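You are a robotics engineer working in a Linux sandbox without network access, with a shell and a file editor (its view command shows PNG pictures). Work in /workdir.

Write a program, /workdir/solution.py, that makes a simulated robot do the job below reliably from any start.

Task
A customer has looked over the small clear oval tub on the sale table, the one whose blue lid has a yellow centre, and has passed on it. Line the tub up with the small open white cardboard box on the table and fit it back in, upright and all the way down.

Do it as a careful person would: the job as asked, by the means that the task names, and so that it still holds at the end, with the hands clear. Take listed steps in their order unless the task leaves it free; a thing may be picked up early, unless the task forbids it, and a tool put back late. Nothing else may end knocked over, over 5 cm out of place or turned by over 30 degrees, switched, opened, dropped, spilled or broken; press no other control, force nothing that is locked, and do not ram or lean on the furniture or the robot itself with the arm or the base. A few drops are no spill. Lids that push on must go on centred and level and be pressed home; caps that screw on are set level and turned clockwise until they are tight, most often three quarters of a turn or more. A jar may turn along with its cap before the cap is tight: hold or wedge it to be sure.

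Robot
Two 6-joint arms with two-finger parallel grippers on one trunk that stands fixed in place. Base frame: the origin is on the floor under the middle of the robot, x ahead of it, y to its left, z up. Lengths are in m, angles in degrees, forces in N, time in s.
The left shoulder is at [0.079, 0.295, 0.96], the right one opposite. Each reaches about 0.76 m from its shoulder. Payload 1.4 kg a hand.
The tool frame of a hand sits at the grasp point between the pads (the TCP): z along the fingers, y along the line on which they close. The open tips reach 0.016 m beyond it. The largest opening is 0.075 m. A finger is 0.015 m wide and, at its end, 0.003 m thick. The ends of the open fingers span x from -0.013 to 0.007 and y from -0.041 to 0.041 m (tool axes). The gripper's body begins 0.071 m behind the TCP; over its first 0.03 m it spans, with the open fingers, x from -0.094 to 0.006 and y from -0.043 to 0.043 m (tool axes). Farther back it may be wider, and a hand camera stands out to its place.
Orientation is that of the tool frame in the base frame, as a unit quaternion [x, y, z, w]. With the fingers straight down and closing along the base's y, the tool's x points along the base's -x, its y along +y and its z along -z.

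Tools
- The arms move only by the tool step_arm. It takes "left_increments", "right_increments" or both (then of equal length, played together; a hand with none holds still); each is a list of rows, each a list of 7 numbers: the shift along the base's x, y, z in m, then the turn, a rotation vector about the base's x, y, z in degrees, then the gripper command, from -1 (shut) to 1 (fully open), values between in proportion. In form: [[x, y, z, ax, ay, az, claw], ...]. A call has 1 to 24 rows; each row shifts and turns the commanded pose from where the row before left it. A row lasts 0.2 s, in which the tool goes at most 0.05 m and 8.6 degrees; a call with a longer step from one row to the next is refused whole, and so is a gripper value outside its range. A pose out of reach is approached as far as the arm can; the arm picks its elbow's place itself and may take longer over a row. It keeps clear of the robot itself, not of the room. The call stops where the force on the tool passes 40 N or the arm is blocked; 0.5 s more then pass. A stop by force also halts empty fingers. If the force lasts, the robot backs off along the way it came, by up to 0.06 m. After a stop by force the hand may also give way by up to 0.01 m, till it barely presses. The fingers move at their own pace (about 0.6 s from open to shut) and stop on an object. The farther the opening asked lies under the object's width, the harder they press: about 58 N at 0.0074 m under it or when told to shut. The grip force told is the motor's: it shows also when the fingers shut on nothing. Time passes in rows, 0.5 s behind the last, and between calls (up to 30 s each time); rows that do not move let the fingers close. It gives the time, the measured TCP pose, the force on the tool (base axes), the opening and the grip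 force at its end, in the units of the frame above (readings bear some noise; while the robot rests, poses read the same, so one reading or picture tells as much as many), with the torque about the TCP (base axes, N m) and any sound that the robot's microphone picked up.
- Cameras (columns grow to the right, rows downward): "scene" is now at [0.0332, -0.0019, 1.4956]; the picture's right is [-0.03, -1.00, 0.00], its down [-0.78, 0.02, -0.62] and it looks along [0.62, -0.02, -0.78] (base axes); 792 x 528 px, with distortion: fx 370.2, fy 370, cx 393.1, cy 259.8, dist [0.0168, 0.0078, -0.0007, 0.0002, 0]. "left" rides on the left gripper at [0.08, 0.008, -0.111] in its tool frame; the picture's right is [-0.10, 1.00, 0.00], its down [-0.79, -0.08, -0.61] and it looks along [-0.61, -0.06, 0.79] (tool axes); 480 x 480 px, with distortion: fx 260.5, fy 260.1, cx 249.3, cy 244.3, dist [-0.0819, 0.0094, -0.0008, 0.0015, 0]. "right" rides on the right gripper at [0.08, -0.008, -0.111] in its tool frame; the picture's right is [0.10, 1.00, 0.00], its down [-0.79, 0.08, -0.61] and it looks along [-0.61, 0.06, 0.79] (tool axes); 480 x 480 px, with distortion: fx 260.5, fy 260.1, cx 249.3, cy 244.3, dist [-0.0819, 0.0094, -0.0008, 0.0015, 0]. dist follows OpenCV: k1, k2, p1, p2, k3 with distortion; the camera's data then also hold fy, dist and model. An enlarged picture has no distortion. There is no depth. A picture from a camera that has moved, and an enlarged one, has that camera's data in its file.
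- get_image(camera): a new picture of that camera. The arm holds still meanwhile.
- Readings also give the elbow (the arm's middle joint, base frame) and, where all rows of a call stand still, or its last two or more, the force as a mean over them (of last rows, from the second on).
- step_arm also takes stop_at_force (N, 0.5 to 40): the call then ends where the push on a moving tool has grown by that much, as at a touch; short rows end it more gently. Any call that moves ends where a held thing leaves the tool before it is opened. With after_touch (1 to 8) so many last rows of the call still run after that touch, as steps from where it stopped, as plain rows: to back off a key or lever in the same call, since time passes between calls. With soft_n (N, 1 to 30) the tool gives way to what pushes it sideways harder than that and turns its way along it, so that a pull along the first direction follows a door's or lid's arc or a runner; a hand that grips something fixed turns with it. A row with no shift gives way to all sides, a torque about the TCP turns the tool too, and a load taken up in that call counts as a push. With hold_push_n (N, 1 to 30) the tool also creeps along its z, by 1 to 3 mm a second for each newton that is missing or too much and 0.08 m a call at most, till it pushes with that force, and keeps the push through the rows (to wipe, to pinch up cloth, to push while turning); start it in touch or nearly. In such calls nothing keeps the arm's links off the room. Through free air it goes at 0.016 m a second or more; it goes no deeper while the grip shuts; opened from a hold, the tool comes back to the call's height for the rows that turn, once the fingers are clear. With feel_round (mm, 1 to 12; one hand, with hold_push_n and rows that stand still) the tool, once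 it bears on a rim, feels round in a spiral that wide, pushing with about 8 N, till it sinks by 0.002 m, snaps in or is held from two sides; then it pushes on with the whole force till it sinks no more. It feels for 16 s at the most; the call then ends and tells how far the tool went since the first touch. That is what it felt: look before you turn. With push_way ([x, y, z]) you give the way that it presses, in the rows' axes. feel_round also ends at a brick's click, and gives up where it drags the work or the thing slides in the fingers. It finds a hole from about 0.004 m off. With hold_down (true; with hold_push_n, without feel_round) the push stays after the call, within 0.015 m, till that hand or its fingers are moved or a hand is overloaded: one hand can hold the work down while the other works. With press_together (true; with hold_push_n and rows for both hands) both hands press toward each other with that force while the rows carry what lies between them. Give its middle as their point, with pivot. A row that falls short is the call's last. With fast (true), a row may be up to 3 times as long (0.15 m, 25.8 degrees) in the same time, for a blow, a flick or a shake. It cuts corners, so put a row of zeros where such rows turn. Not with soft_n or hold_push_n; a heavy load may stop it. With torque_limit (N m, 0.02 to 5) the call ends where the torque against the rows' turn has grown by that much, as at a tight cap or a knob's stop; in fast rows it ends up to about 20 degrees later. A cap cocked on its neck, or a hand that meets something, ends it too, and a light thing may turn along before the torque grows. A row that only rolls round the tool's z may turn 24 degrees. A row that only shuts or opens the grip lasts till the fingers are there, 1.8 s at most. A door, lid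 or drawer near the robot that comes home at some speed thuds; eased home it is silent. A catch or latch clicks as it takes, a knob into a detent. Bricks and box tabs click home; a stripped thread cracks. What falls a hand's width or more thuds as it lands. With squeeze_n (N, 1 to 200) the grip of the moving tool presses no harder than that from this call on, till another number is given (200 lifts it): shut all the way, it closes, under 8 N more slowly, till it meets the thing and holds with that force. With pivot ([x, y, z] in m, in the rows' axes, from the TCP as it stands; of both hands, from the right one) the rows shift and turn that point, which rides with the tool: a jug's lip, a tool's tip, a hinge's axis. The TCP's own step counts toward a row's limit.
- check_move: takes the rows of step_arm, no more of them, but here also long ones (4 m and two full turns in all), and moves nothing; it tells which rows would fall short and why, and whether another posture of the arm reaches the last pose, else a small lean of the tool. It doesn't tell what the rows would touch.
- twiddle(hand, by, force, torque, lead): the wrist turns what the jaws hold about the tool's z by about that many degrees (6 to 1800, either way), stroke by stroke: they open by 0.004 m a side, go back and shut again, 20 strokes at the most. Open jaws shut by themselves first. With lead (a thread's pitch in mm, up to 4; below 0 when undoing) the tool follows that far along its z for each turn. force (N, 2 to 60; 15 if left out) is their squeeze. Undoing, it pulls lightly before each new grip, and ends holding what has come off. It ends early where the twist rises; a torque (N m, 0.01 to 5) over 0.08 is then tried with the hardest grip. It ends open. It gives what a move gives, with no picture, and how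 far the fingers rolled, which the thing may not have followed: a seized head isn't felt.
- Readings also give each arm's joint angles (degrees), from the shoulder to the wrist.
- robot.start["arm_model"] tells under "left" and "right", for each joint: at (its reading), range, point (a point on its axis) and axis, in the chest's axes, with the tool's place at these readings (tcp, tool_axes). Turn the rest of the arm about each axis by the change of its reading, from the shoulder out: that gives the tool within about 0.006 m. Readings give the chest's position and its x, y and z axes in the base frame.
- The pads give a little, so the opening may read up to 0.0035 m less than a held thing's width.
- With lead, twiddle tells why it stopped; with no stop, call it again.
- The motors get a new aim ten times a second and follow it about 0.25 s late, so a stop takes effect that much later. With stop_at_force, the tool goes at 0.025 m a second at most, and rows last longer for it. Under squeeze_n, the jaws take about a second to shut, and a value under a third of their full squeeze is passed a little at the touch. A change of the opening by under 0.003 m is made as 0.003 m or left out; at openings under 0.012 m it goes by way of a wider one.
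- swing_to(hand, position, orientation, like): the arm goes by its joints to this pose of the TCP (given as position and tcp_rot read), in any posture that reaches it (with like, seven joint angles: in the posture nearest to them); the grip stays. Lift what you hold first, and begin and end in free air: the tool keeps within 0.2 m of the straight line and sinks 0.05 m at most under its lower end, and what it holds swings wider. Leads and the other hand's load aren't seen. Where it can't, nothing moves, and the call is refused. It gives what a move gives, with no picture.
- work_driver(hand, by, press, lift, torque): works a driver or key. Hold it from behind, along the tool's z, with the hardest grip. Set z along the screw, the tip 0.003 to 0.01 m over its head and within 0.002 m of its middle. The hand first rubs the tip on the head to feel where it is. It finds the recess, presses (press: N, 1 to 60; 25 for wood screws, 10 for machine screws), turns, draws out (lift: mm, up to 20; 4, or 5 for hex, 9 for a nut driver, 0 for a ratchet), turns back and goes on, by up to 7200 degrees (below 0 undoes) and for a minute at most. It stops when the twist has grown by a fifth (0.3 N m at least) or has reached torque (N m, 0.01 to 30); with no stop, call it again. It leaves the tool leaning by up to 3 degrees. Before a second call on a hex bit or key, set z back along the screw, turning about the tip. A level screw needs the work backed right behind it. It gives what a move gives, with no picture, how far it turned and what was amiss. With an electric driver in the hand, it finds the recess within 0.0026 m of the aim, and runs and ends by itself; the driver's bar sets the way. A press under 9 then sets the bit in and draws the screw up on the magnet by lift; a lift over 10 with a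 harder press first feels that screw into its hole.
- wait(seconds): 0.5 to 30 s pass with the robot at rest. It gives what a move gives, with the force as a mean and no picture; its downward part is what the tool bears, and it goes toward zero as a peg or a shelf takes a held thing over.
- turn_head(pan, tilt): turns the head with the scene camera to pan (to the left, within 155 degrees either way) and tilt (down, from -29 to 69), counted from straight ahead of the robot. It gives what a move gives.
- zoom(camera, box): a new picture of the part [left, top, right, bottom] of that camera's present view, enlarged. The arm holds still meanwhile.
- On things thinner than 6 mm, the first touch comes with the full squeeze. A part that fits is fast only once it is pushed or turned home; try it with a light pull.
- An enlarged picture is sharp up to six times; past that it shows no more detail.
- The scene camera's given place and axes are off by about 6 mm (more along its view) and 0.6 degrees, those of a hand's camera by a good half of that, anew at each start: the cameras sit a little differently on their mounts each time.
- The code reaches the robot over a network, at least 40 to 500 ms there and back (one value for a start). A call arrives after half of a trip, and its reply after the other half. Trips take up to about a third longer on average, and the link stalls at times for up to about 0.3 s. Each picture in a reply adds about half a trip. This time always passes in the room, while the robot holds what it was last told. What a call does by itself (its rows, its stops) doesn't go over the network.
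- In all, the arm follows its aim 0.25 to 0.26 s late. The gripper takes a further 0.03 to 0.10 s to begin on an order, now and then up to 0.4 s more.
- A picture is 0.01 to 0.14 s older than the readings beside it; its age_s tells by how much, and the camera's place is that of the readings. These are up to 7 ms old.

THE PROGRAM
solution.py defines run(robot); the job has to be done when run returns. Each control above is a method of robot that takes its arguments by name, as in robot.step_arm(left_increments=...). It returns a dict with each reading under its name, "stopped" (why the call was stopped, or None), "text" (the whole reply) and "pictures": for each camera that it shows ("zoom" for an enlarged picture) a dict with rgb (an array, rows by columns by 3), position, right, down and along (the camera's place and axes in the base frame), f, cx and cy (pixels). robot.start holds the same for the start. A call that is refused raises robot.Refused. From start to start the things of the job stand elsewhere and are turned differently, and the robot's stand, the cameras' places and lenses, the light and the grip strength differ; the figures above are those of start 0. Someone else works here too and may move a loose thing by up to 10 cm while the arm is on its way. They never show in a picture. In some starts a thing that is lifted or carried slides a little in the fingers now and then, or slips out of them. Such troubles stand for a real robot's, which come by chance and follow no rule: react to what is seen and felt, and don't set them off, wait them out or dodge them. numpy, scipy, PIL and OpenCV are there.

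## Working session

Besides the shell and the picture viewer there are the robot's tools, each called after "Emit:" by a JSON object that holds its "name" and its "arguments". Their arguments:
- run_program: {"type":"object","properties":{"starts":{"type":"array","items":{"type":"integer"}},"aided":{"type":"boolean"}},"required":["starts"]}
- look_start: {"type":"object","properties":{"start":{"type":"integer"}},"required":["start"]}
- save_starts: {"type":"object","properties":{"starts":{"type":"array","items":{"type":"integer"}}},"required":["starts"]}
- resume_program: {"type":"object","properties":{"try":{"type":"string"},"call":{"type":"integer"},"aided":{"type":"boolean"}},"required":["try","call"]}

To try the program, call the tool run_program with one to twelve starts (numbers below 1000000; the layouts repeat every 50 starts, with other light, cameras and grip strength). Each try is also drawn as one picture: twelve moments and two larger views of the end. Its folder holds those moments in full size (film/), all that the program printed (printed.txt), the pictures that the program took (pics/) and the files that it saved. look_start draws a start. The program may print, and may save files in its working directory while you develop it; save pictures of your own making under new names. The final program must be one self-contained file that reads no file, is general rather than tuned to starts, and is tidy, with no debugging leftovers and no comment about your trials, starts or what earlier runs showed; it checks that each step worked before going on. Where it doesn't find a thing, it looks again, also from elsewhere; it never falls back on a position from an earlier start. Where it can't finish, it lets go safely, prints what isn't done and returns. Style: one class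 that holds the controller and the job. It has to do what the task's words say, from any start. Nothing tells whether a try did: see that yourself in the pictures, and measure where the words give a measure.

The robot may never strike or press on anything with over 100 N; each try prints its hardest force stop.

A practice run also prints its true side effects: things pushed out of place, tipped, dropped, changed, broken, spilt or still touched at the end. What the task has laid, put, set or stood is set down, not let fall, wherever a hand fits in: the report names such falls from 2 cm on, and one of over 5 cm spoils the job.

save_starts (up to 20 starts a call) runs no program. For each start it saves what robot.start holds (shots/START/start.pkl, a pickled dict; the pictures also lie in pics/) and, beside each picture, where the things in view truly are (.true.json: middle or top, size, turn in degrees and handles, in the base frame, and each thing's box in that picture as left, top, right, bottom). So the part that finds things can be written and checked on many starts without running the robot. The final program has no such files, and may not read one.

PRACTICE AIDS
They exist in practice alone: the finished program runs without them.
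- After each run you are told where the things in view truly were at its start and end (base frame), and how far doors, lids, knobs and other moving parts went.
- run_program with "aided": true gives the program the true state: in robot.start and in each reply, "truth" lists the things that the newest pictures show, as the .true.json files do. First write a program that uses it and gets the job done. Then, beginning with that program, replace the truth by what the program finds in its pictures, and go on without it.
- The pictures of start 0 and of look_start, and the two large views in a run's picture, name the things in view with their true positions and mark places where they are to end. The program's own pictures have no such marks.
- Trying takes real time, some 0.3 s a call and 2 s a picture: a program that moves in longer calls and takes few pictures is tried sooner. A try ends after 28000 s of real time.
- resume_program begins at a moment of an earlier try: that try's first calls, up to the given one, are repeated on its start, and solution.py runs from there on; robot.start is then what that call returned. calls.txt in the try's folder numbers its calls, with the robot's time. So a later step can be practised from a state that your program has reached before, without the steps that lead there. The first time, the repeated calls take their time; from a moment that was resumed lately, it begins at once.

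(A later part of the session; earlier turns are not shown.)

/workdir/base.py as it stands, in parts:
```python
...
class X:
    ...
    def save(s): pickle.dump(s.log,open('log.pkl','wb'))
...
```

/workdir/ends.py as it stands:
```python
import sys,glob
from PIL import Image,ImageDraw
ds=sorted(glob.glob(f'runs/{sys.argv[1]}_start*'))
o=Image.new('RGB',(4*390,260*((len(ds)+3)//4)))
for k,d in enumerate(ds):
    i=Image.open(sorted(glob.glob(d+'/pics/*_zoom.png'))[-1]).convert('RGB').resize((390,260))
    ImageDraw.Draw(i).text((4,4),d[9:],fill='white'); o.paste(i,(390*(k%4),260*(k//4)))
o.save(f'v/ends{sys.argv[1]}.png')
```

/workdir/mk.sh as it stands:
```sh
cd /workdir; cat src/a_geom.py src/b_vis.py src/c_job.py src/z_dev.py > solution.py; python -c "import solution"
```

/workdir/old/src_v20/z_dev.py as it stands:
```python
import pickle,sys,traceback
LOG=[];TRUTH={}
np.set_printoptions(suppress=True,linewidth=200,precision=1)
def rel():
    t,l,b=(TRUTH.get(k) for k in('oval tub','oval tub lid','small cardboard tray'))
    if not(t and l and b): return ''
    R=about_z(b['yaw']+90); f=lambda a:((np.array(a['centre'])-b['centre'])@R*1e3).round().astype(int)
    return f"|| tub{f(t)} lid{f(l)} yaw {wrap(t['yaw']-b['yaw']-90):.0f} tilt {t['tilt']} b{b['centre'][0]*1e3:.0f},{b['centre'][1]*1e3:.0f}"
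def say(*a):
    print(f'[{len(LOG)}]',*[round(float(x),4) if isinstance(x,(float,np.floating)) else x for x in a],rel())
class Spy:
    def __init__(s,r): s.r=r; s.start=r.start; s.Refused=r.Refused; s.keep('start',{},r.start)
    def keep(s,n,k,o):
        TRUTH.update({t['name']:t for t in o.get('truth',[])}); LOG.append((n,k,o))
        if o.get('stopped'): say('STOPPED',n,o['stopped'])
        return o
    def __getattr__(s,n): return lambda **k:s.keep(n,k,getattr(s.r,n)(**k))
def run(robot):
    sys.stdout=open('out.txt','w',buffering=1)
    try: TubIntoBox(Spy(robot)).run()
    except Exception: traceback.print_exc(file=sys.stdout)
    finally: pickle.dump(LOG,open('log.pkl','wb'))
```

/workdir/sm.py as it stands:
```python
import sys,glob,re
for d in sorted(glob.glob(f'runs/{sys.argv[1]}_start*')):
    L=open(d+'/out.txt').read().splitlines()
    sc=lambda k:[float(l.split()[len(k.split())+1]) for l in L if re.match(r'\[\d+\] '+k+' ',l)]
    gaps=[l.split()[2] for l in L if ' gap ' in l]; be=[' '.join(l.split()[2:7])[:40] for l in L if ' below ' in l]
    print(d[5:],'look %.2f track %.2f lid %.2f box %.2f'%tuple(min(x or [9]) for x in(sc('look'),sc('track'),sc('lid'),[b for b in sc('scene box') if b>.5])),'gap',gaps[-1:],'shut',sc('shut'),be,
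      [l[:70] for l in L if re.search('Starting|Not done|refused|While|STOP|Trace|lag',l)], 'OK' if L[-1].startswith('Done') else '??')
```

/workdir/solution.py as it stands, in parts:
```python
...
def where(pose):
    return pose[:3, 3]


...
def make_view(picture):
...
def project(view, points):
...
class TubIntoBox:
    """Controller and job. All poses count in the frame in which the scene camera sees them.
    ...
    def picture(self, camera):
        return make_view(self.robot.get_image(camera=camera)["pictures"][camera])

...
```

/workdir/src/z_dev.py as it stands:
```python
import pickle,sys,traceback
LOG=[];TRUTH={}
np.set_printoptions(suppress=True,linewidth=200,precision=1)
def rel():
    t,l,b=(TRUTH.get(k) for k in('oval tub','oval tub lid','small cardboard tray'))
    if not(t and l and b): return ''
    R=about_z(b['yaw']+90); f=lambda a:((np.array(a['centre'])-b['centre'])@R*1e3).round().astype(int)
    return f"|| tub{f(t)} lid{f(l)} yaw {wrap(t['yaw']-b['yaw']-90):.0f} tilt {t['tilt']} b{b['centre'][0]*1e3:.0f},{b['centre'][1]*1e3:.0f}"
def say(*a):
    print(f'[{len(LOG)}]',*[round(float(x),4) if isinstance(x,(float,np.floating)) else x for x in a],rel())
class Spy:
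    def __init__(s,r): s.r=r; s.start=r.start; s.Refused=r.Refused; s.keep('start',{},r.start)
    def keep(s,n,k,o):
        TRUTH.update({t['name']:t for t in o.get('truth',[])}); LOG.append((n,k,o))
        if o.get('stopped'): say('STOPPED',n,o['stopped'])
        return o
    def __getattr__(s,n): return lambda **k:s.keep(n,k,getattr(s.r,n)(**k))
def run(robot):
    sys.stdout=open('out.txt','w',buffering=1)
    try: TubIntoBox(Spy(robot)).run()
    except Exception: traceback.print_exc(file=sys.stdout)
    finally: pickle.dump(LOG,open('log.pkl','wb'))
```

View /workdir/v/ends022.png

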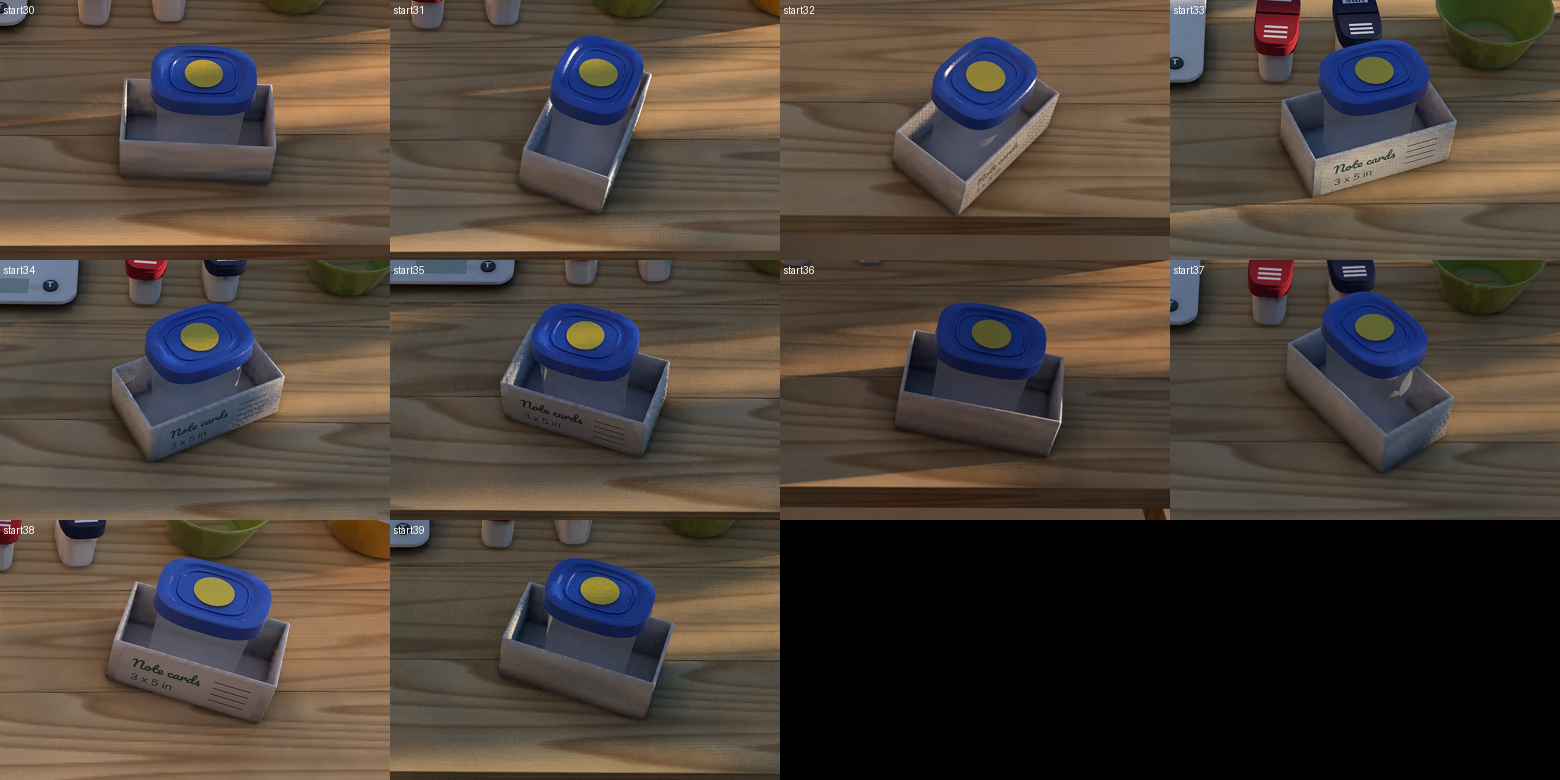

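Emit:
{"name": "run_program", "arguments": {"starts": [40,41,42,43,44,45,46,47,48,49]}}

```text
start 40: the program ran to its end; ended at 142 s after 176 calls; force stops 0; side effects: none; picture: runs/023_start40/film.png
truly, at the start (base frame, m): oval tub middle [0.608, 0.156, 0.85], turned -25.0 degrees; small cardboard tray middle [0.549, -0.002, 0.827], turned -141.0 degrees; oval tub lid middle [0.608, 0.156, 0.896], turned -25.0 degrees
truly, at the end (base frame, m): oval tub middle [0.549, -0.002, 0.854], turned -51.0 degrees; white box top [0.549, -0.002, 0.804], turned -141.0 degrees
truly, parts that move: kitchen scale tare button slides from 0 (shut) to 2 (open) mm: -0 at the start, -0 to -0 on the way, -0 at the end; pepper-labeled shaker flap turns from 0 (shut) to 120 (open) degrees: -0 at the start, -0 to -0 on the way, -0 at the end; salt-labeled shaker flap turns from 0 (shut) to 120 (open) degrees: -0 at the start, -0 to -0 on the way, -0 at the end; scale power switch slides from 0 (shut) to 8 (open) mm: 0 at the start, 0 to 0 on the way, 0 at the end; spray bottle trigger turns from 0 (shut) to 20 (open) degrees: -0 at the start, -0 to -0 on the way, -0 at the end
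Starting over: the tub is not in front of the fingers.
Done: the tub stands lined up in the box.

start 41: the program ran to its end; ended at 141 s after 106 calls; force stops 0; side effects: none; picture: runs/023_start41/film.png
truly, at the start (base frame, m): oval tub middle [0.668, 0.052, 0.85], turned 33.0 degrees; white box top [0.55, -0.081, 0.804], turned 81.0 degrees; small cardboard tray middle [0.55, -0.081, 0.827], turned 81.0 degrees; oval tub lid middle [0.668, 0.052, 0.896], turned 33.0 degrees
truly, at the end (base frame, m): oval tub middle [0.554, -0.082, 0.854], turned -11.0 degrees; white box top [0.55, -0.081, 0.804], turned 81.0 degrees; oval tub lid middle [0.554, -0.082, 0.9], turned -11.0 degrees
truly, parts that move: pepper-labeled shaker flap turns from 0 (shut) to 120 (open) degrees: -0 at the start, -0 to -0 on the way, -0 at the end; salt-labeled shaker flap turns from 0 (shut) to 120 (open) degrees: -0 at the start, -0 to -0 on the way, -0 at the end; scale power switch slides from 0 (shut) to 8 (open) mm: 0 at the start, 0 to 0 on the way, 0 at the end; kitchen scale tare button slides from 0 (shut) to 2 (open) mm: -0 at the start, -0 to -0 on the way, -0 at the end; dial turns from 0 (shut) to 355 (open) degrees: 0 at the start, 0 to 0 on the way, 0 at the end
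Done: the tub stands lined up in the box.

start 42: the program ran to its end; ended at 98 s after 104 calls; force stops 0; side effects: none; picture: runs/023_start42/film.png
truly, at the start (base frame, m): oval tub middle [0.535, 0.098, 0.85], turned 48.0 degrees; white box top [0.517, -0.145, 0.804], turned -38.0 degrees; oval tub lid middle [0.535, 0.098, 0.896], turned 48.0 degrees; small cardboard tray middle [0.517, -0.145, 0.827], turned -38.0 degrees
truly, at the end (base frame, m): oval tub middle [0.517, -0.146, 0.854], turned 52.0 degrees; white box top [0.517, -0.145, 0.804], turned -38.0 degrees; oval tub lid middle [0.517, -0.146, 0.9], turned 52.0 degrees; small cardboard tray middle [0.517, -0.145, 0.827], turned -38.0 degrees
truly, parts that move: kitchen scale tare button slides from 0 (shut) to 2 (open) mm: -0 at the start, -0 to -0 on the way, -0 at the end; pepper-labeled shaker flap turns from 0 (shut) to 120 (open) degrees: -0 at the start, -0 to -0 on the way, -0 at the end; salt-labeled shaker flap turns from 0 (shut) to 120 (open) degrees: -0 at the start, -0 to -0 on the way, -0 at the end; scale power switch slides from 0 (shut) to 8 (open) mm: 0 at the start, 0 to 0 on the way, 0 at the end
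Done: the tub stands lined up in the box.

start 43: the program ran to its end; ended at 105 s after 101 calls; force stops 0; side effects: none; picture: runs/023_start43/film.png
truly, at the start (base frame, m): oval tub middle [0.53, 0.083, 0.85], turned -40.0 degrees; oval tub lid middle [0.53, 0.083, 0.896], turned -40.0 degrees; small cardboard tray middle [0.608, -0.094, 0.827], turned -2.0 degrees
truly, at the end (base frame, m): oval tub middle [0.61, -0.094, 0.854], turned -92.0 degrees; white box top [0.608, -0.094, 0.804], turned -2.0 degrees
truly, parts that move: pepper-labeled shaker flap turns from 0 (shut) to 120 (open) degrees: -0 at the start, -0 to -0 on the way, -0 at the end; salt-labeled shaker flap turns from 0 (shut) to 120 (open) degrees: -0 at the start, -0 to -0 on the way, -0 at the end; kitchen scale tare button slides from 0 (shut) to 2 (open) mm: -0 at the start, -0 to -0 on the way, -0 at the end; scale power switch slides from 0 (shut) to 8 (open) mm: 0 at the start, 0 to 0 on the way, 0 at the end
Done: the tub stands lined up in the box.

start 44: the program ran to its end; ended at 101 s after 113 calls; force stops 0; side effects: none; picture: runs/023_start44/film.png
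truly, at the start (base frame, m): oval tub middle [0.493, 0.192, 0.85], turned -47.0 degrees; oval tub lid middle [0.493, 0.192, 0.896], turned -47.0 degrees; small cardboard tray middle [0.561, -0.014, 0.827], turned -147.0 degrees
truly, at the end (base frame, m): oval tub middle [0.56, -0.014, 0.854], turned -57.0 degrees; white box top [0.561, -0.014, 0.804], turned -147.0 degrees
truly, parts that move: kitchen scale tare button slides from 0 (shut) to 2 (open) mm: -0 at the start, -0 to -0 on the way, -0 at the end; scale power switch slides from 0 (shut) to 8 (open) mm: 0 at the start, 0 to 0 on the way, 0 at the end; pepper-labeled shaker flap turns from 0 (shut) to 120 (open) degrees: -0 at the start, -0 to -0 on the way, -0 at the end; salt-labeled shaker flap turns from 0 (shut) to 120 (open) degrees: -0 at the start, -0 to -0 on the way, -0 at the end
Done: the tub stands lined up in the box.

start 45: the program ran to its end; ended at 98 s after 110 calls; force stops 0; side effects: none; picture: runs/023_start45/film.png
truly, at the start (base frame, m): oval tub middle [0.662, 0.137, 0.85], turned 62.0 degrees; white box top [0.678, -0.135, 0.804], turned 108.0 degrees; small cardboard tray middle [0.678, -0.135, 0.827], turned 108.0 degrees
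truly, at the end (base frame, m): oval tub middle [0.68, -0.135, 0.854], turned 19.0 degrees; white box top [0.678, -0.135, 0.804], turned 108.0 degrees
truly, parts that move: kitchen scale tare button slides from 0 (shut) to 2 (open) mm: -0 at the start, -0 to -0 on the way, -0 at the end; pepper-labeled shaker flap turns from 0 (shut) to 120 (open) degrees: -0 at the start, -0 to -0 on the way, -0 at the end; salt-labeled shaker flap turns from 0 (shut) to 120 (open) degrees: -0 at the start, -0 to -0 on the way, -0 at the end; scale power switch slides from 0 (shut) to 8 (open) mm: 0 at the start, 0 to 0 on the way, 0 at the end; dial turns from 0 (shut) to 355 (open) degrees: 0 at the start, 0 to 0 on the way, 0 at the end
Done: the tub stands lined up in the box.

start 46: the program ran to its end; ended at 98 s after 112 calls; force stops 0; side effects: none; picture: runs/023_start46/film.png
truly, at the start (base frame, m): oval tub middle [0.684, 0.175, 0.85], turned 36.0 degrees; white box top [0.692, -0.123, 0.804], turned -76.0 degrees
truly, at the end (base frame, m): oval tub middle [0.692, -0.122, 0.854], turned 16.0 degrees; white box top [0.692, -0.123, 0.804], turned -76.0 degrees
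truly, parts that move: pepper-labeled shaker flap turns from 0 (shut) to 120 (open) degrees: -0 at the start, -0 to -0 on the way, -0 at the end; salt-labeled shaker flap turns from 0 (shut) to 120 (open) degrees: -0 at the start, -0 to -0 on the way, -0 at the end; scale power switch slides from 0 (shut) to 8 (open) mm: 0 at the start, 0 to 0 on the way, 0 at the end; kitchen scale tare button slides from 0 (shut) to 2 (open) mm: -0 at the start, -0 to -0 on the way, -0 at the end; dial turns from 0 (shut) to 355 (open) degrees: 0 at the start, 0 to 0 on the way, 0 at the end
Done: the tub stands lined up in the box.

start 47: the program ran to its end; ended at 279 s after 237 calls; force stops 0; side effects: none; picture: runs/023_start47/film.png
truly, at the start (base frame, m): oval tub middle [0.497, 0.174, 0.85], turned 104.0 degrees; oval tub lid middle [0.497, 0.174, 0.896], turned 104.0 degrees; small cardboard tray middle [0.53, -0.266, 0.827], turned -40.0 degrees
truly, at the end (base frame, m): oval tub middle [0.53, -0.266, 0.854], turned 49.0 degrees; oval tub lid middle [0.53, -0.266, 0.9], turned 49.0 degrees; small cardboard tray middle [0.53, -0.266, 0.827], turned -40.0 degrees
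truly, parts that move: scale power switch slides from 0 (shut) to 8 (open) mm: 0 at the start, 0 to 0 on the way, 0 at the end; kitchen scale tare button slides from 0 (shut) to 2 (open) mm: -0 at the start, -0 to -0 on the way, -0 at the end; pepper-labeled shaker flap turns from 0 (shut) to 120 (open) degrees: -0 at the start, -0 to -0 on the way, -0 at the end; salt-labeled shaker flap turns from 0 (shut) to 120 (open) degrees: -0 at the start, -0 to -0 on the way, -0 at the end
Starting over: the lid is not where it should be.
Done: the tub stands lined up in the box.

start 48: the program ran to its end; ended at 133 s after 126 calls; force stops 0; side effects: none; picture: runs/023_start48/film.png
truly, at the start (base frame, m): oval tub middle [0.61, 0.129, 0.85], turned 25.0 degrees; white box top [0.632, -0.103, 0.804], turned 135.0 degrees; oval tub lid middle [0.61, 0.129, 0.896], turned 25.0 degrees; small cardboard tray middle [0.632, -0.103, 0.827], turned 135.0 degrees
truly, at the end (base frame, m): oval tub middle [0.632, -0.104, 0.854], turned 45.0 degrees; white box top [0.632, -0.103, 0.804], turned 135.0 degrees
truly, parts that move: kitchen scale tare button slides from 0 (shut) to 2 (open) mm: -0 at the start, -0 to -0 on the way, -0 at the end; pepper-labeled shaker flap turns from 0 (shut) to 120 (open) degrees: -0 at the start, -0 to -0 on the way, -0 at the end; salt-labeled shaker flap turns from 0 (shut) to 120 (open) degrees: -0 at the start, -0 to -0 on the way, -0 at the end; scale power switch slides from 0 (shut) to 8 (open) mm: 0 at the start, 0 to 0 on the way, 0 at the end; dial turns from 0 (shut) to 355 (open) degrees: 0 at the start, 0 to 0 on the way, 0 at the end
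Done: the tub stands lined up in the box.

start 49: the program ran to its end; ended at 104 s after 112 calls; force stops 0; side effects: none; picture: runs/023_start49/film.png
truly, at the start (base frame, m): oval tub middle [0.553, 0.244, 0.85], turned 160.0 degrees; oval tub lid middle [0.553, 0.244, 0.896], turned 160.0 degrees; small cardboard tray middle [0.606, -0.016, 0.827], turned 38.0 degrees
truly, at the end (base frame, m): oval tub middle [0.604, -0.015, 0.854], turned 128.0 degrees; white box top [0.606, -0.016, 0.804], turned 38.0 degrees
truly, parts that move: kitchen scale tare button slides from 0 (shut) to 2 (open) mm: -0 at the start, -0 to -0 on the way, -0 at the end; scale power switch slides from 0 (shut) to 8 (open) mm: 0 at the start, 0 to 0 on the way, 0 at the end; pepper-labeled shaker flap turns from 0 (shut) to 120 (open) degrees: -0 at the start, -0 to -0 on the way, -0 at the end; salt-labeled shaker flap turns from 0 (shut) to 120 (open) degrees: -0 at the start, -0 to -0 on the way, -0 at the end
Done: the tub stands lined up in the box.
```

```bash
cd /workdir && python ends.py 023; for s in 40 47; do echo == $s; grep -nE "swing_to|turn_head|get_image|zoom" runs/023_start$s/calls.txt | cut -d: -f2- | awk '{printf "%s:%s:%s ", $1,$2,$3}' | cut -c1-2200; echo; done; head -3 runs/023_start40/calls.txt | cut -c1-200; ls runs/023_start40/pics | grep png | tr '\n' ' '; echo; ls runs/023_start47/pics | grep png | tr '\n' ' '
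```

```text
== 40
3:4.9:s 4:4.9:s 5:5.0:s 6:5.4:s 8:9.6:s 10:10.6:s 12:11.8:s 14:13.2:s 19:18.8:s 20:18.9:s 23:21.3:s 24:21.9:s 26:22.7:s 27:23.2:s 40:32.7:s 41:33.3:s 52:41.5:s 53:42.0:s 58:45.2:s 59:45.7:s 62:47.4:s 63:47.9:s 70:56.1:s 71:57.2:s 72:57.3:s 73:57.4:s 74:57.8:s 76:60.9:s 78:61.9:s 80:63.1:s 82:64.5:s 88:70.8:s 89:70.9:s 102:81.3:s 103:81.8:s 106:83.4:s 107:83.9:s 119:92.7:s 120:93.2:s 125:97.0:s 126:97.5:s 130:100.1:s 131:100.6:s 134:102.2:s 139:109.0:s 143:113.5:s 147:117.1:s 148:117.7:s 151:120.3:s 155:123.8:s 159:126.9:s 162:129.4:s 165:131.6:s 172:140.2:s 173:141.3:s 174:141.3:s 175:141.4:s 176:141.8:s 

== 47
3:5.3:s 4:5.6:s 5:6.1:s 6:6.8:s 8:12.2:s 10:13.8:s 12:15.7:s 14:17.7:s 19:24.7:s 20:25.2:s 33:39.5:s 34:40.4:s 38:44.2:s 39:45.0:s 41:46.5:s 42:47.4:s 44:48.9:s 45:49.9:s 49:53.5:s 50:54.4:s 52:55.9:s 53:56.8:s 56:59.4:s 57:60.3:s 65:68.4:s 70:76.5:s 78:88.7:s 84:96.1:s 87:99.5:s 88:100.4:s 91:104.4:s 95:109.1:s 99:113.8:s 100:114.7:s 103:119.1:s 111:131.6:s 122:143.1:s 126:148.1:s 131:153.6:s 134:157.0:s 137:160.3:s 144:171.8:s 145:173.2:s 146:173.5:s 147:174.0:s 148:174.7:s 150:179.1:s 152:180.7:s 154:182.6:s 156:184.7:s 161:191.9:s 162:192.4:s 166:197.1:s 167:197.9:s 170:200.4:s 171:201.3:s 174:203.9:s 175:204.7:s 178:207.4:s 179:208.3:s 182:211.2:s 183:212.0:s 186:214.6:s 187:215.5:s 189:217.0:s 190:217.9:s 192:219.4:s 197:227.8:s 204:238.4:s 208:243.6:s 209:244.5:s 212:248.5:s 216:253.0:s 220:257.6:s 223:261.1:s 226:264.3:s 233:275.5:s 234:276.8:s 235:277.1:s 236:277.6:s 237:278.3:s 

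1 1.0 s step_arm
2 3.7 s step_arm
3 4.9 s turn_head
000_left.png 000_right.png 000_scene.png 004_scene.png 005_zoom.png 006_zoom.png 011_left.png 013_left.png 015_left.png 021_left.png 022_zoom.png 026_zoom.png 027_left.png 029_zoom.png 030_left.png 045_zoom.png 046_left.png 058_zoom.png 059_left.png 065_zoom.png 066_left.png 069_zoom.png 070_left.png 081_scene.png 082_zoom.png 083_zoom.png 087_left.png 090_left.png 092_left.png 099_left.png 100_zoom.png 115_zoom.png 116_left.png 119_zoom.png 120_left.png 134_zoom.png 135_left.png 141_zoom.png 142_left.png 146_zoom.png 147_left.png 151_zoom.png 157_zoom.png 162_zoom.png 166_zoom.png 167_left.png 171_zoom.png 175_zoom.png 180_zoom.png 183_zoom.png 186_zoom.png 197_scene.png 198_zoom.png 199_zoom.png 
000_left.png 000_right.png 000_scene.png 005_scene.png 006_zoom.png 007_zoom.png 012_right.png 014_right.png 017_right.png 023_right.png 024_zoom.png 040_zoom.png 041_right.png 045_zoom.png 046_right.png 049_zoom.png 050_right.png 052_zoom.png 053_right.png 058_zoom.png 059_right.png 061_zoom.png 062_right.png 066_zoom.png 067_right.png 077_zoom.png 083_zoom.png 093_zoom.png 100_zoom.png 104_zoom.png 105_right.png 109_zoom.png 113_zoom.png 118_zoom.png 119_zoom.png 123_zoom.png 133_zoom.png 145_zoom.png 150_zoom.png 155_zoom.png 159_zoom.png 162_zoom.png 173_scene.png 174_zoom.png 175_zoom.png 179_right.png 181_right.png 184_right.png 189_right.png 190_zoom.png 195_zoom.png 196_right.png 199_zoom.png 200_right.png 203_zoom.png 204_right.png 208_zoom.png 209_right.png 212_zoom.png 213_right.png 216_zoom.png 217_right.png 220_zoom.png 221_right.png 223_zoom.png 229_zoom.png 236_zoom.png 241_zoom.png 242_right.png 245_zoom.png 249_zoom.png 254_zoom.png 257_zoom.png 260_zoom.png 270_scene.png 271_zoom.png 272_zoom.png 
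```

View /workdir/runs/023_start47/film.png

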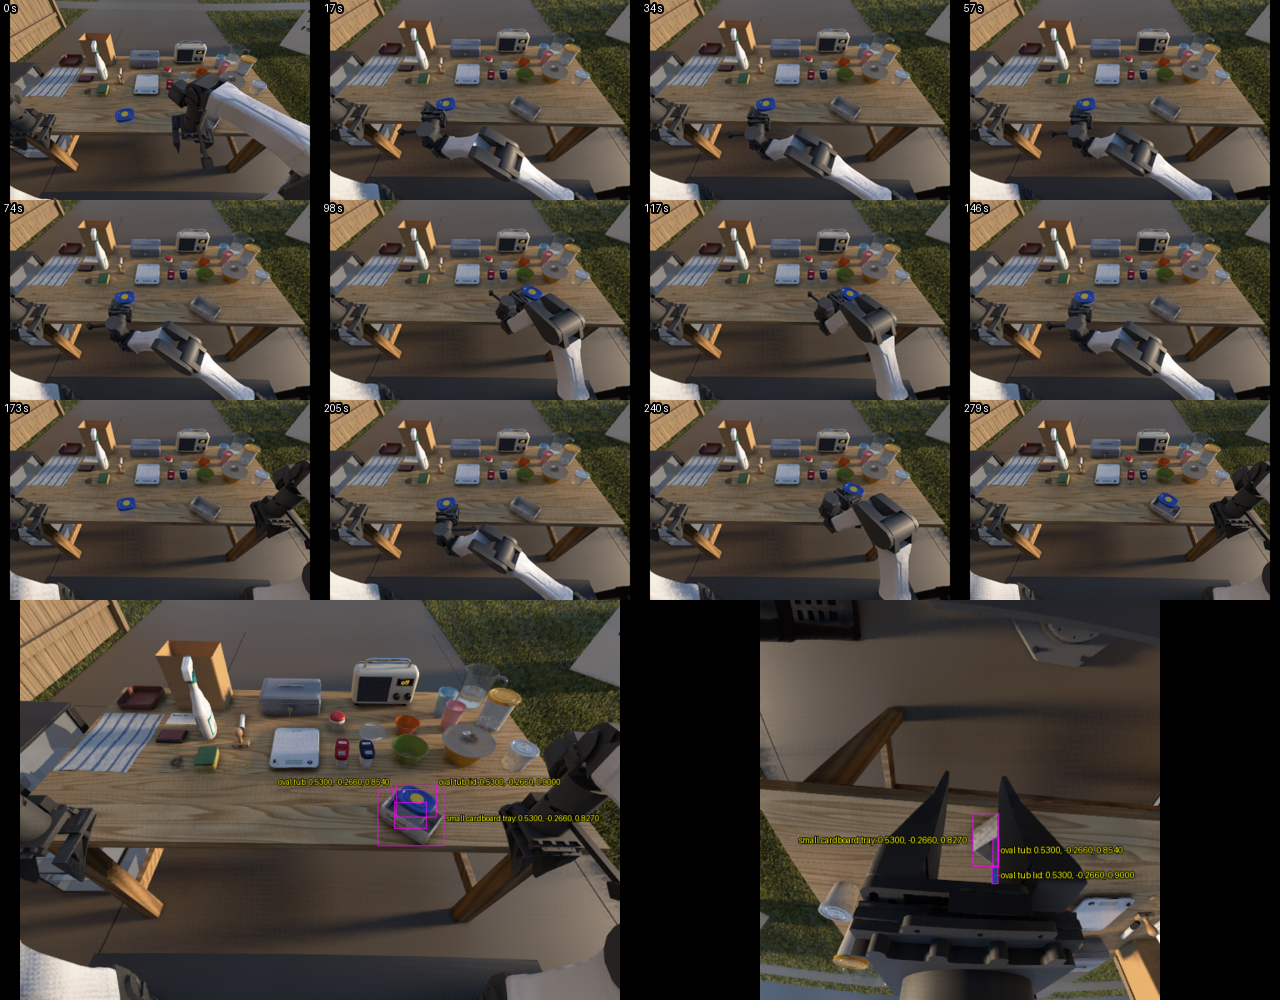

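```bash
cd /workdir && python - <<'EOF'
from PIL import Image,ImageDraw
L=[('47',n) for n in('104_zoom','109_zoom','113_zoom','118_zoom','119_zoom','123_zoom','254_zoom','260_zoom')]+[('40',n) for n in('021_left','046_left','066_left','070_left','022_zoom','065_zoom','069_zoom','099_left')]
o=Image.new('RGB',(1560,260*2+390*2))
for k,(s,n) in enumerate(L):
    i=Image.open(f'runs/023_start{s}/pics/{n}.png').convert('RGB'); i.thumbnail((390,390)); ImageDraw.Draw(i).text((4,4),s+' '+n,fill='yellow')
    o.paste(i,(390*(k%4),[0,260,520,910][k//4]))
o.save('v/restart.png')
EOF
```

```text
(no output)
```

View /workdir/v/restart.png

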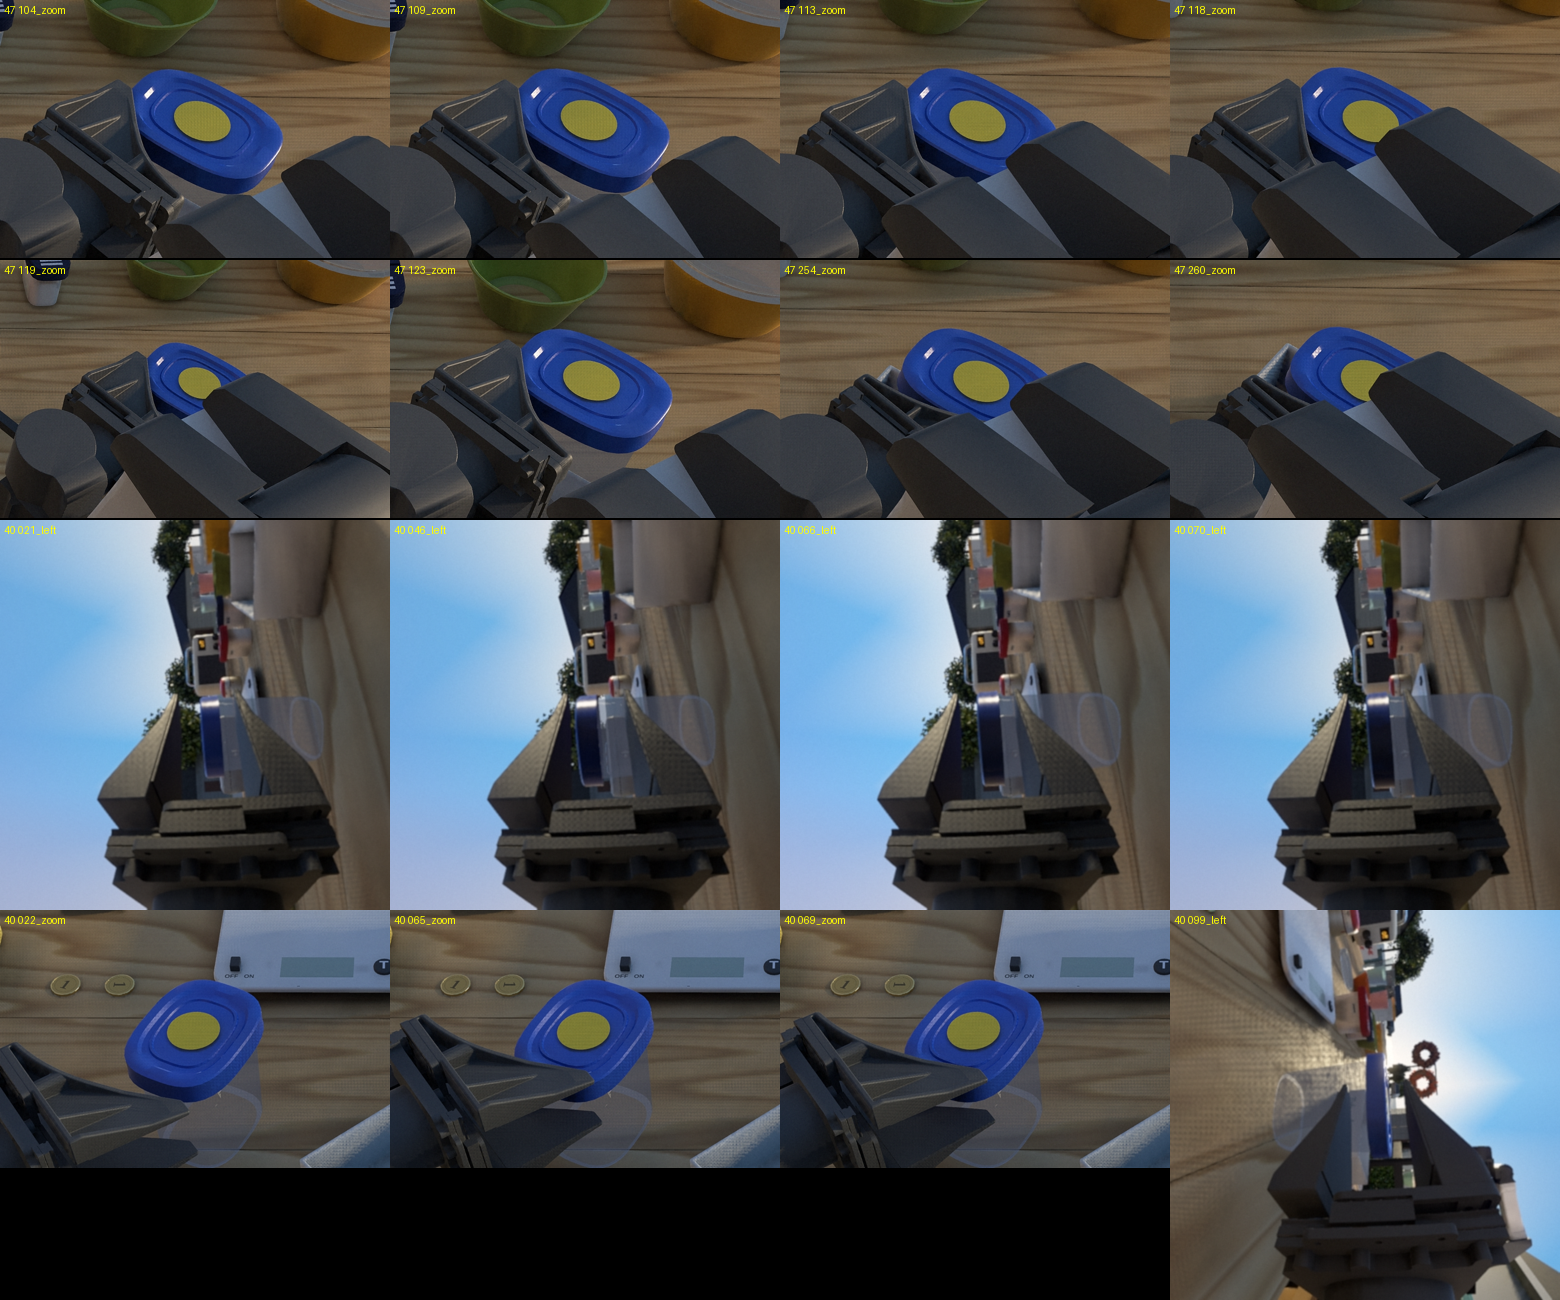

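```bash
cd /workdir && sh mk.sh && cat >> solution.py <<'EOF'
_sl=TubIntoBox.sight_lid
def sl(s,g):
    if s.holding:
        s.picture('scene'); LOG[-1][2]['rec']=dict(now={k:v for k,v in s.now.items() if k!='pictures'},tool=s.tool,read=s.read,hand=s.hand,lid=g)
    return _sl(s,g)
TubIntoBox.sight_lid=sl
EOF
python -c "import solution"
```

```text
(no output)
```

Emit:
{"name": "run_program", "arguments": {"starts": [47,97,40,41], "aided": true}}

```text
start 47: the program ran to its end; ended at 303 s after 271 calls; force stops 0; side effects: none; picture: runs/024_start47/film.png
truly, at the start (base frame, m): oval tub middle [0.497, 0.174, 0.85], turned 104.0 degrees; oval tub lid middle [0.497, 0.174, 0.896], turned 104.0 degrees; small cardboard tray middle [0.53, -0.266, 0.827], turned -40.0 degrees
truly, at the end (base frame, m): oval tub middle [0.531, -0.266, 0.854], turned 50.0 degrees; oval tub lid middle [0.531, -0.266, 0.9], turned 50.0 degrees; small cardboard tray middle [0.53, -0.266, 0.827], turned -40.0 degrees
truly, parts that move: scale power switch slides from 0 (shut) to 8 (open) mm: 0 at the start, 0 to 0 on the way, 0 at the end; kitchen scale tare button slides from 0 (shut) to 2 (open) mm: -0 at the start, -0 to -0 on the way, -0 at the end; pepper-labeled shaker flap turns from 0 (shut) to 120 (open) degrees: -0 at the start, -0 to -0 on the way, -0 at the end; salt-labeled shaker flap turns from 0 (shut) to 120 (open) degrees: -0 at the start, -0 to -0 on the way, -0 at the end

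start 97: the program ran to its end; ended at 591 s after 599 calls; force stops 0; side effects: none; picture: runs/024_start97/film.png
truly, at the start (base frame, m): oval tub middle [0.497, 0.174, 0.85], turned 104.0 degrees; white box top [0.53, -0.266, 0.804], turned -40.0 degrees; small cardboard tray middle [0.53, -0.266, 0.827], turned -40.0 degrees; oval tub lid middle [0.497, 0.174, 0.896], turned 104.0 degrees
truly, at the end (base frame, m): oval tub middle [0.532, -0.267, 0.854], turned 49.0 degrees; oval tub lid middle [0.532, -0.267, 0.9], turned 49.0 degrees; small cardboard tray middle [0.53, -0.266, 0.827], turned -40.0 degrees
truly, parts that move: scale power switch slides from 0 (shut) to 8 (open) mm: 0 at the start, 0 to 0 on the way, 0 at the end; kitchen scale tare button slides from 0 (shut) to 2 (open) mm: -0 at the start, -0 to -0 on the way, -0 at the end; pepper-labeled shaker flap turns from 0 (shut) to 120 (open) degrees: -0 at the start, -0 to -0 on the way, -0 at the end; salt-labeled shaker flap turns from 0 (shut) to 120 (open) degrees: -0 at the start, -0 to -0 on the way, -0 at the end

start 40: the program ran to its end; ended at 98 s after 127 calls; force stops 0; side effects: none; picture: runs/024_start40/film.png
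truly, at the start (base frame, m): oval tub middle [0.608, 0.156, 0.85], turned -25.0 degrees; small cardboard tray middle [0.549, -0.002, 0.827], turned -141.0 degrees; oval tub lid middle [0.608, 0.156, 0.896], turned -25.0 degrees
truly, at the end (base frame, m): oval tub middle [0.552, -0.007, 0.854], turned -50.0 degrees; white box top [0.549, -0.002, 0.804], turned -140.0 degrees
truly, parts that move: kitchen scale tare button slides from 0 (shut) to 2 (open) mm: -0 at the start, -0 to -0 on the way, -0 at the end; pepper-labeled shaker flap turns from 0 (shut) to 120 (open) degrees: -0 at the start, -0 to -0 on the way, -0 at the end; salt-labeled shaker flap turns from 0 (shut) to 120 (open) degrees: -0 at the start, -0 to -0 on the way, -0 at the end; scale power switch slides from 0 (shut) to 8 (open) mm: 0 at the start, 0 to 0 on the way, 0 at the end

start 41: the program ran to its end; ended at 157 s after 124 calls; force stops 0; side effects: none; picture: runs/024_start41/film.png
truly, at the start (base frame, m): oval tub middle [0.668, 0.052, 0.85], turned 33.0 degrees; white box top [0.55, -0.081, 0.804], turned 81.0 degrees; small cardboard tray middle [0.55, -0.081, 0.827], turned 81.0 degrees; oval tub lid middle [0.668, 0.052, 0.896], turned 33.0 degrees
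truly, at the end (base frame, m): oval tub middle [0.554, -0.08, 0.854], turned -9.0 degrees; white box top [0.55, -0.081, 0.804], turned 81.0 degrees; oval tub lid middle [0.554, -0.08, 0.9], turned -9.0 degrees
truly, parts that move: pepper-labeled shaker flap turns from 0 (shut) to 120 (open) degrees: -0 at the start, -0 to -0 on the way, -0 at the end; salt-labeled shaker flap turns from 0 (shut) to 120 (open) degrees: -0 at the start, -0 to -0 on the way, -0 at the end; scale power switch slides from 0 (shut) to 8 (open) mm: 0 at the start, 0 to 0 on the way, 0 at the end; kitchen scale tare button slides from 0 (shut) to 2 (open) mm: -0 at the start, -0 to -0 on the way, -0 at the end; dial turns from 0 (shut) to 355 (open) degrees: 0 at the start, 0 to 0 on the way, 0 at the end
```

```bash
cd /workdir && grep -E "plan|Starting|While|lid 0\.[0-7]|below|Done|Not" runs/024_start97/out.txt | sed -E 's/ +/ /g; s/ lid\[[^]]*\]//' | cut -c1-130; echo; grep -E "plan|Starting|While|lid 0\.[0-8]|below|Done|Not" runs/024_start47/out.txt | sed -E 's/ +/ /g; s/ lid\[[^]]*\]//' | cut -c1-130; python sm.py 024 | cut -c1-120; grep track runs/024_start40/out.txt | awk '{printf "%s ",$3}'
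cat > t39.py <<'EOF'
from solution import *
import pickle
from PIL import Image
ims=[]
for d,pick in(('024_start47',(0,6)),('024_start97',(2,-1)),('024_start41',(0,-1))):
    L=[o for n,k,o in pickle.load(open(f'runs/{d}/log.pkl','rb')) if 'rec' in o]
    for i in pick:
        o=L[i]; r=o['rec']; v=make_view(o['pictures']['scene']); im=cv2.resize(o['pictures']['scene']['rgb'],None,fx=1,fy=1).copy()
        e=np.array(r['now'][r['hand']+'_elbow']); x,y,z=r['read'][:3,:3].T; w=where(r['read'])-.1665*z-.0439*x
        print(d,i,e,w.round(3).tolist(),r['now'][r['hand']+'_joint angles'])
        for p,c in((e,(255,0,0)),(w,(0,255,0))): cv2.circle(im,tuple(project(v,p).astype(int).tolist()),4,c,-1)
        ims.append(im)
Image.fromarray(np.vstack([np.hstack(ims[i:i+2]) for i in(0,2,4)])).save('v/elbow.png')
L=pickle.load(open(f'runs/024_start47/log.pkl','rb')); print(L[0][2]['arm_model']['right'])
EOF
python t39.py
```

```text
[7] plan right True 0.0123 95.2379 || tub[316 308 23] yaw 54 tilt 0 b530,-266
[85] below 0.7732 0.7342 [-2.6 -3. -0.4] [-0.6 0. 0. ] || tub[-2 -3 92] yaw -1 tilt 0 b530,-266
[95] lid 0.7279 [ 1.5 -0.2 -1.1] [-0.1 -0.2 -0. ] 0.0155 || tub[ 1 1 70] yaw -1 tilt 0 b530,-266
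[100] lid 0.626 [ 0.4 -0.3 -0.3] [-0.2 -0. -0.3] 0.0155 || tub[ 2 1 52] yaw -1 tilt 0 b530,-266
[101] lid 0.6192 [ 0.9 -0.5 -0.8] [ 0. 0. -0.5] 0.0155 || tub[ 2 1 52] yaw -1 tilt 0 b530,-266
Starting over: the lid is not where it should be.
[151] plan right True 0.0057 -86.5309 || tub[317 304 23] yaw 54 tilt 0 b530,-266
[223] below 0.7858 0.815 [ 2.4 -2. -0.7] [ 0.1 -0.5 3. ] || tub[-2 -3 91] yaw 0 tilt 0 b530,-266
[244] lid 0.6811 [-1.8 1.7 2. ] [ 0.3 -0. 0.5] 0.0155 || tub[ 0 0 38] yaw 0 tilt 1 b530,-266
[248] lid 0.6004 [-2.3 2. 2.8] [-0.1 0.4 -0.2] 0.0155 || tub[ 1 0 27] yaw 0 tilt 0 b530,-266
[249] lid 0.5969 [-2.6 2.2 3.3] [-0. 0.5 -0.4] 0.0155 || tub[ 1 0 27] yaw 0 tilt 0 b530,-266
Starting over: the lid is not where it should be.
[299] plan right True 0.0023 97.4776 || tub[321 305 23] yaw 56 tilt 0 b530,-266
[413] below 0.7732 0.7206 [-2.8 -3.8 -0.4] [-0.7 -0.1 -1.3] || tub[-2 -4 90] yaw -1 tilt 0 b530,-266
[422] lid 0.7405 [-0.1 0.7 0.2] [ 0. -0. -0.3] 0.0155 || tub[ 1 2 69] yaw -1 tilt 0 b530,-266
[427] lid 0.6409 [ 2.1 -1. -2.7] [ 0.1 -0.4 0.6] 0.0155 || tub[ 3 1 50] yaw -1 tilt 0 b530,-266
[428] lid 0.6375 [ 1.3 -0.5 -1.8] [-0. -0.1 0.1] 0.0155 || tub[ 3 1 50] yaw -1 tilt 0 b530,-266
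Starting over: the lid is not where it should be.
[477] plan right True -0.0042 -85.4228 || tub[321 302 23] yaw 55 tilt 0 b530,-266
[565] below 0.7819 0.84 [ 2.5 -2.4 -0.2] [-0.2 -0.8 -0.4] || tub[-1 -2 89] yaw 0 tilt 0 b530,-266
[584] lid 0.7192 [-1.2 -0.1 1.7] [-0.1 0.2 -0.1] 0.0155 || tub[-4 0 35] yaw -1 tilt 0 b530,-266
[588] lid 0.6448 [-2.5 1.1 2.5] [ 0.1 -0.2 0. ] 0.0155 || tub[ 0 -1 28] yaw -1 tilt 1 b530,-266
[589] lid 0.6716 [-1.9 1. 2.2] [-0.2 0.4 -0.5] 0.0155 || tub[ 0 -1 28] yaw -1 tilt 1 b530,-266
Done: the tub stands lined up in the box.

[7] plan right True 0.006 93.7363 || tub[316 308 23] yaw 54 tilt 0 b530,-266
[89] below 0.7697 0.7717 [-2.8 -0.7 1.9] [-0.7 0.4 -0.7] || tub[-1 1 93] yaw -1 tilt 1 b530,-266
[97] lid 0.7144 [ 1.1 -0.3 -1.2] [ 0. -0.1 -0.1] 0.0154 || tub[ 1 2 73] yaw -1 tilt 1 b530,-266
[102] lid 0.5892 [ 4.9 -2.4 -5.3] [-0.2 -0.5 0.5] 0.0154 || tub[ 0 3 50] yaw -1 tilt 1 b530,-266
[103] lid 0.584 [ 5.2 -2.4 -5.6] [-0.3 -0.6 0.7] 0.0154 || tub[ 0 3 50] yaw -1 tilt 1 b530,-266
Starting over: the lid is not where it should be.
[158] plan right True 0.0042 -88.4792 || tub[316 305 23] yaw 53 tilt 0 b530,-266
[239] below 0.8963 0.8001 [ 1.1 -0.1 2.7] [0.2 0. 0.2] || tub[-1 0 95] yaw -1 tilt 1 b530,-266
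[248] lid 0.8858 [ 0.4 0.6 -0.2] [ 0.1 -0. -0. ] 0.0154 || tub[-2 1 70] yaw 0 tilt 1 b530,-266
[253] lid 0.8286 [ 0.2 -0.9 -0. ] [-0.1 0.2 -0.2] 0.0154 || tub[-1 2 50] yaw 0 tilt 1 b530,-266
[257] lid 0.708 [-1.8 0.7 2.3] [0. 0.1 0.3] 0.0154 || tub[-2 1 35] yaw 0 tilt 1 b530,-266
[261] lid 0.6665 [-0.7 0.8 1. ] [ 0. 0.4 -0.2] 0.0154 || tub[ 0 0 28] yaw 0 tilt 1 b530,-266
Done: the tub stands lined up in the box.
024_start40 look 0.99 track 0.75 lid 0.99 box 0.86 gap ['-0.012'] shut [0.0152] ['0.7474 0.854 [-10. 4.4 0.5]'] [] OK
024_start41 look 0.93 track 0.76 lid 0.95 box 0.79 gap ['-0.009'] shut [0.0153] ['0.6567 0.7069 [2. 1.2 0.7]'] [] OK
024_start47 look 0.92 track 0.71 lid 0.58 box 0.96 gap ['-0.009'] shut [0.0154, 0.0154] ['0.7697 0.7717 [-2.8 -0.7 1.9]'
024_start97 look 0.91 track 0.74 lid 0.60 box 0.86 gap ['-0.015'] shut [0.0155, 0.0155, 0.0155, 0.0155] ['0.7732 0.7342 
0.8922 0.8223 0.8298 0.7749 0.8322 0.7965 0.7515 0.8094 0.7832 024_start47 0 [ 0.2 -0.1  1.1] [0.3, 0.164, 0.983] [62.6, 54.2, 0.0, 81.4, -46.4, 148.1, 91.3]
024_start47 6 [ 0.2 -0.2  1.2] [0.4, -0.108, 0.982] [29.4, 33.0, 0.0, 123.5, -67.7, 168.1, 89.2]
024_start97 2 [ 0.2 -0.2  1.2] [0.404, -0.113, 0.965] [28.6, 36.2, 0.0, 123.4, -70.4, 168.4, 90.6]
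024_start97 -1 [ 0.3 -0.2  1.1] [0.401, -0.122, 0.9] [27.5, 49.1, 0.0, 123.4, -84.7, 168.5, -90.3]
024_start41 0 [0.3 0.2 1.1] [0.489, 0.139, 0.98] [20.6, 44.1, 0.0, 103.6, -62.2, 84.4, -88.0]
024_start41 -1 [0.3 0.2 1.1] [0.472, 0.094, 0.903] [26.6, 57.6, 0.0, 101.2, -75.1, 49.1, -87.4]
{'at': [39.0, 7.07, 0.0, 85.67, 87.11, 89.59, 38.97], 'range': [[-148.0, 173.0], [-88.0, 118.0], [0.0, 0.0], [2.0, 175.0], [-88.0, 88.0], [2.0, 178.0], [-118.0, 118.0]], 'point': [[0.06, -0.3, -0.0409], [0.0755, -0.2874, 0.0], [0.0755, -0.2874, 0.0], [0.1008, -0.2669, 0.262], [0.2932, -0.1111, 0.3102], [0.324, -0.0862, 0.2363], [0.2933, -0.1108, 0.2009]], 'axis': [[0.0, 0.0, 1.0], [-0.6294, 0.7771, 0.0], [0.0, 0.0, 0.0], [-0.6294, 0.7771, 0.0], [-0.6294, 0.7771, 0.0], [-0.7771, -0.6294, -0.0027], [-0.0024, 0.0072, -1.0]], 'slides': [False, False, False, False, False, False, False], 'tcp': [0.2489, -0.1098, 0.07], 'tool_axes': [[-1.0, -0.0005, 0.0024], [-0.0005, 1.0, 0.0072], [-0.0024, 0.0072, -1.0]]}
```

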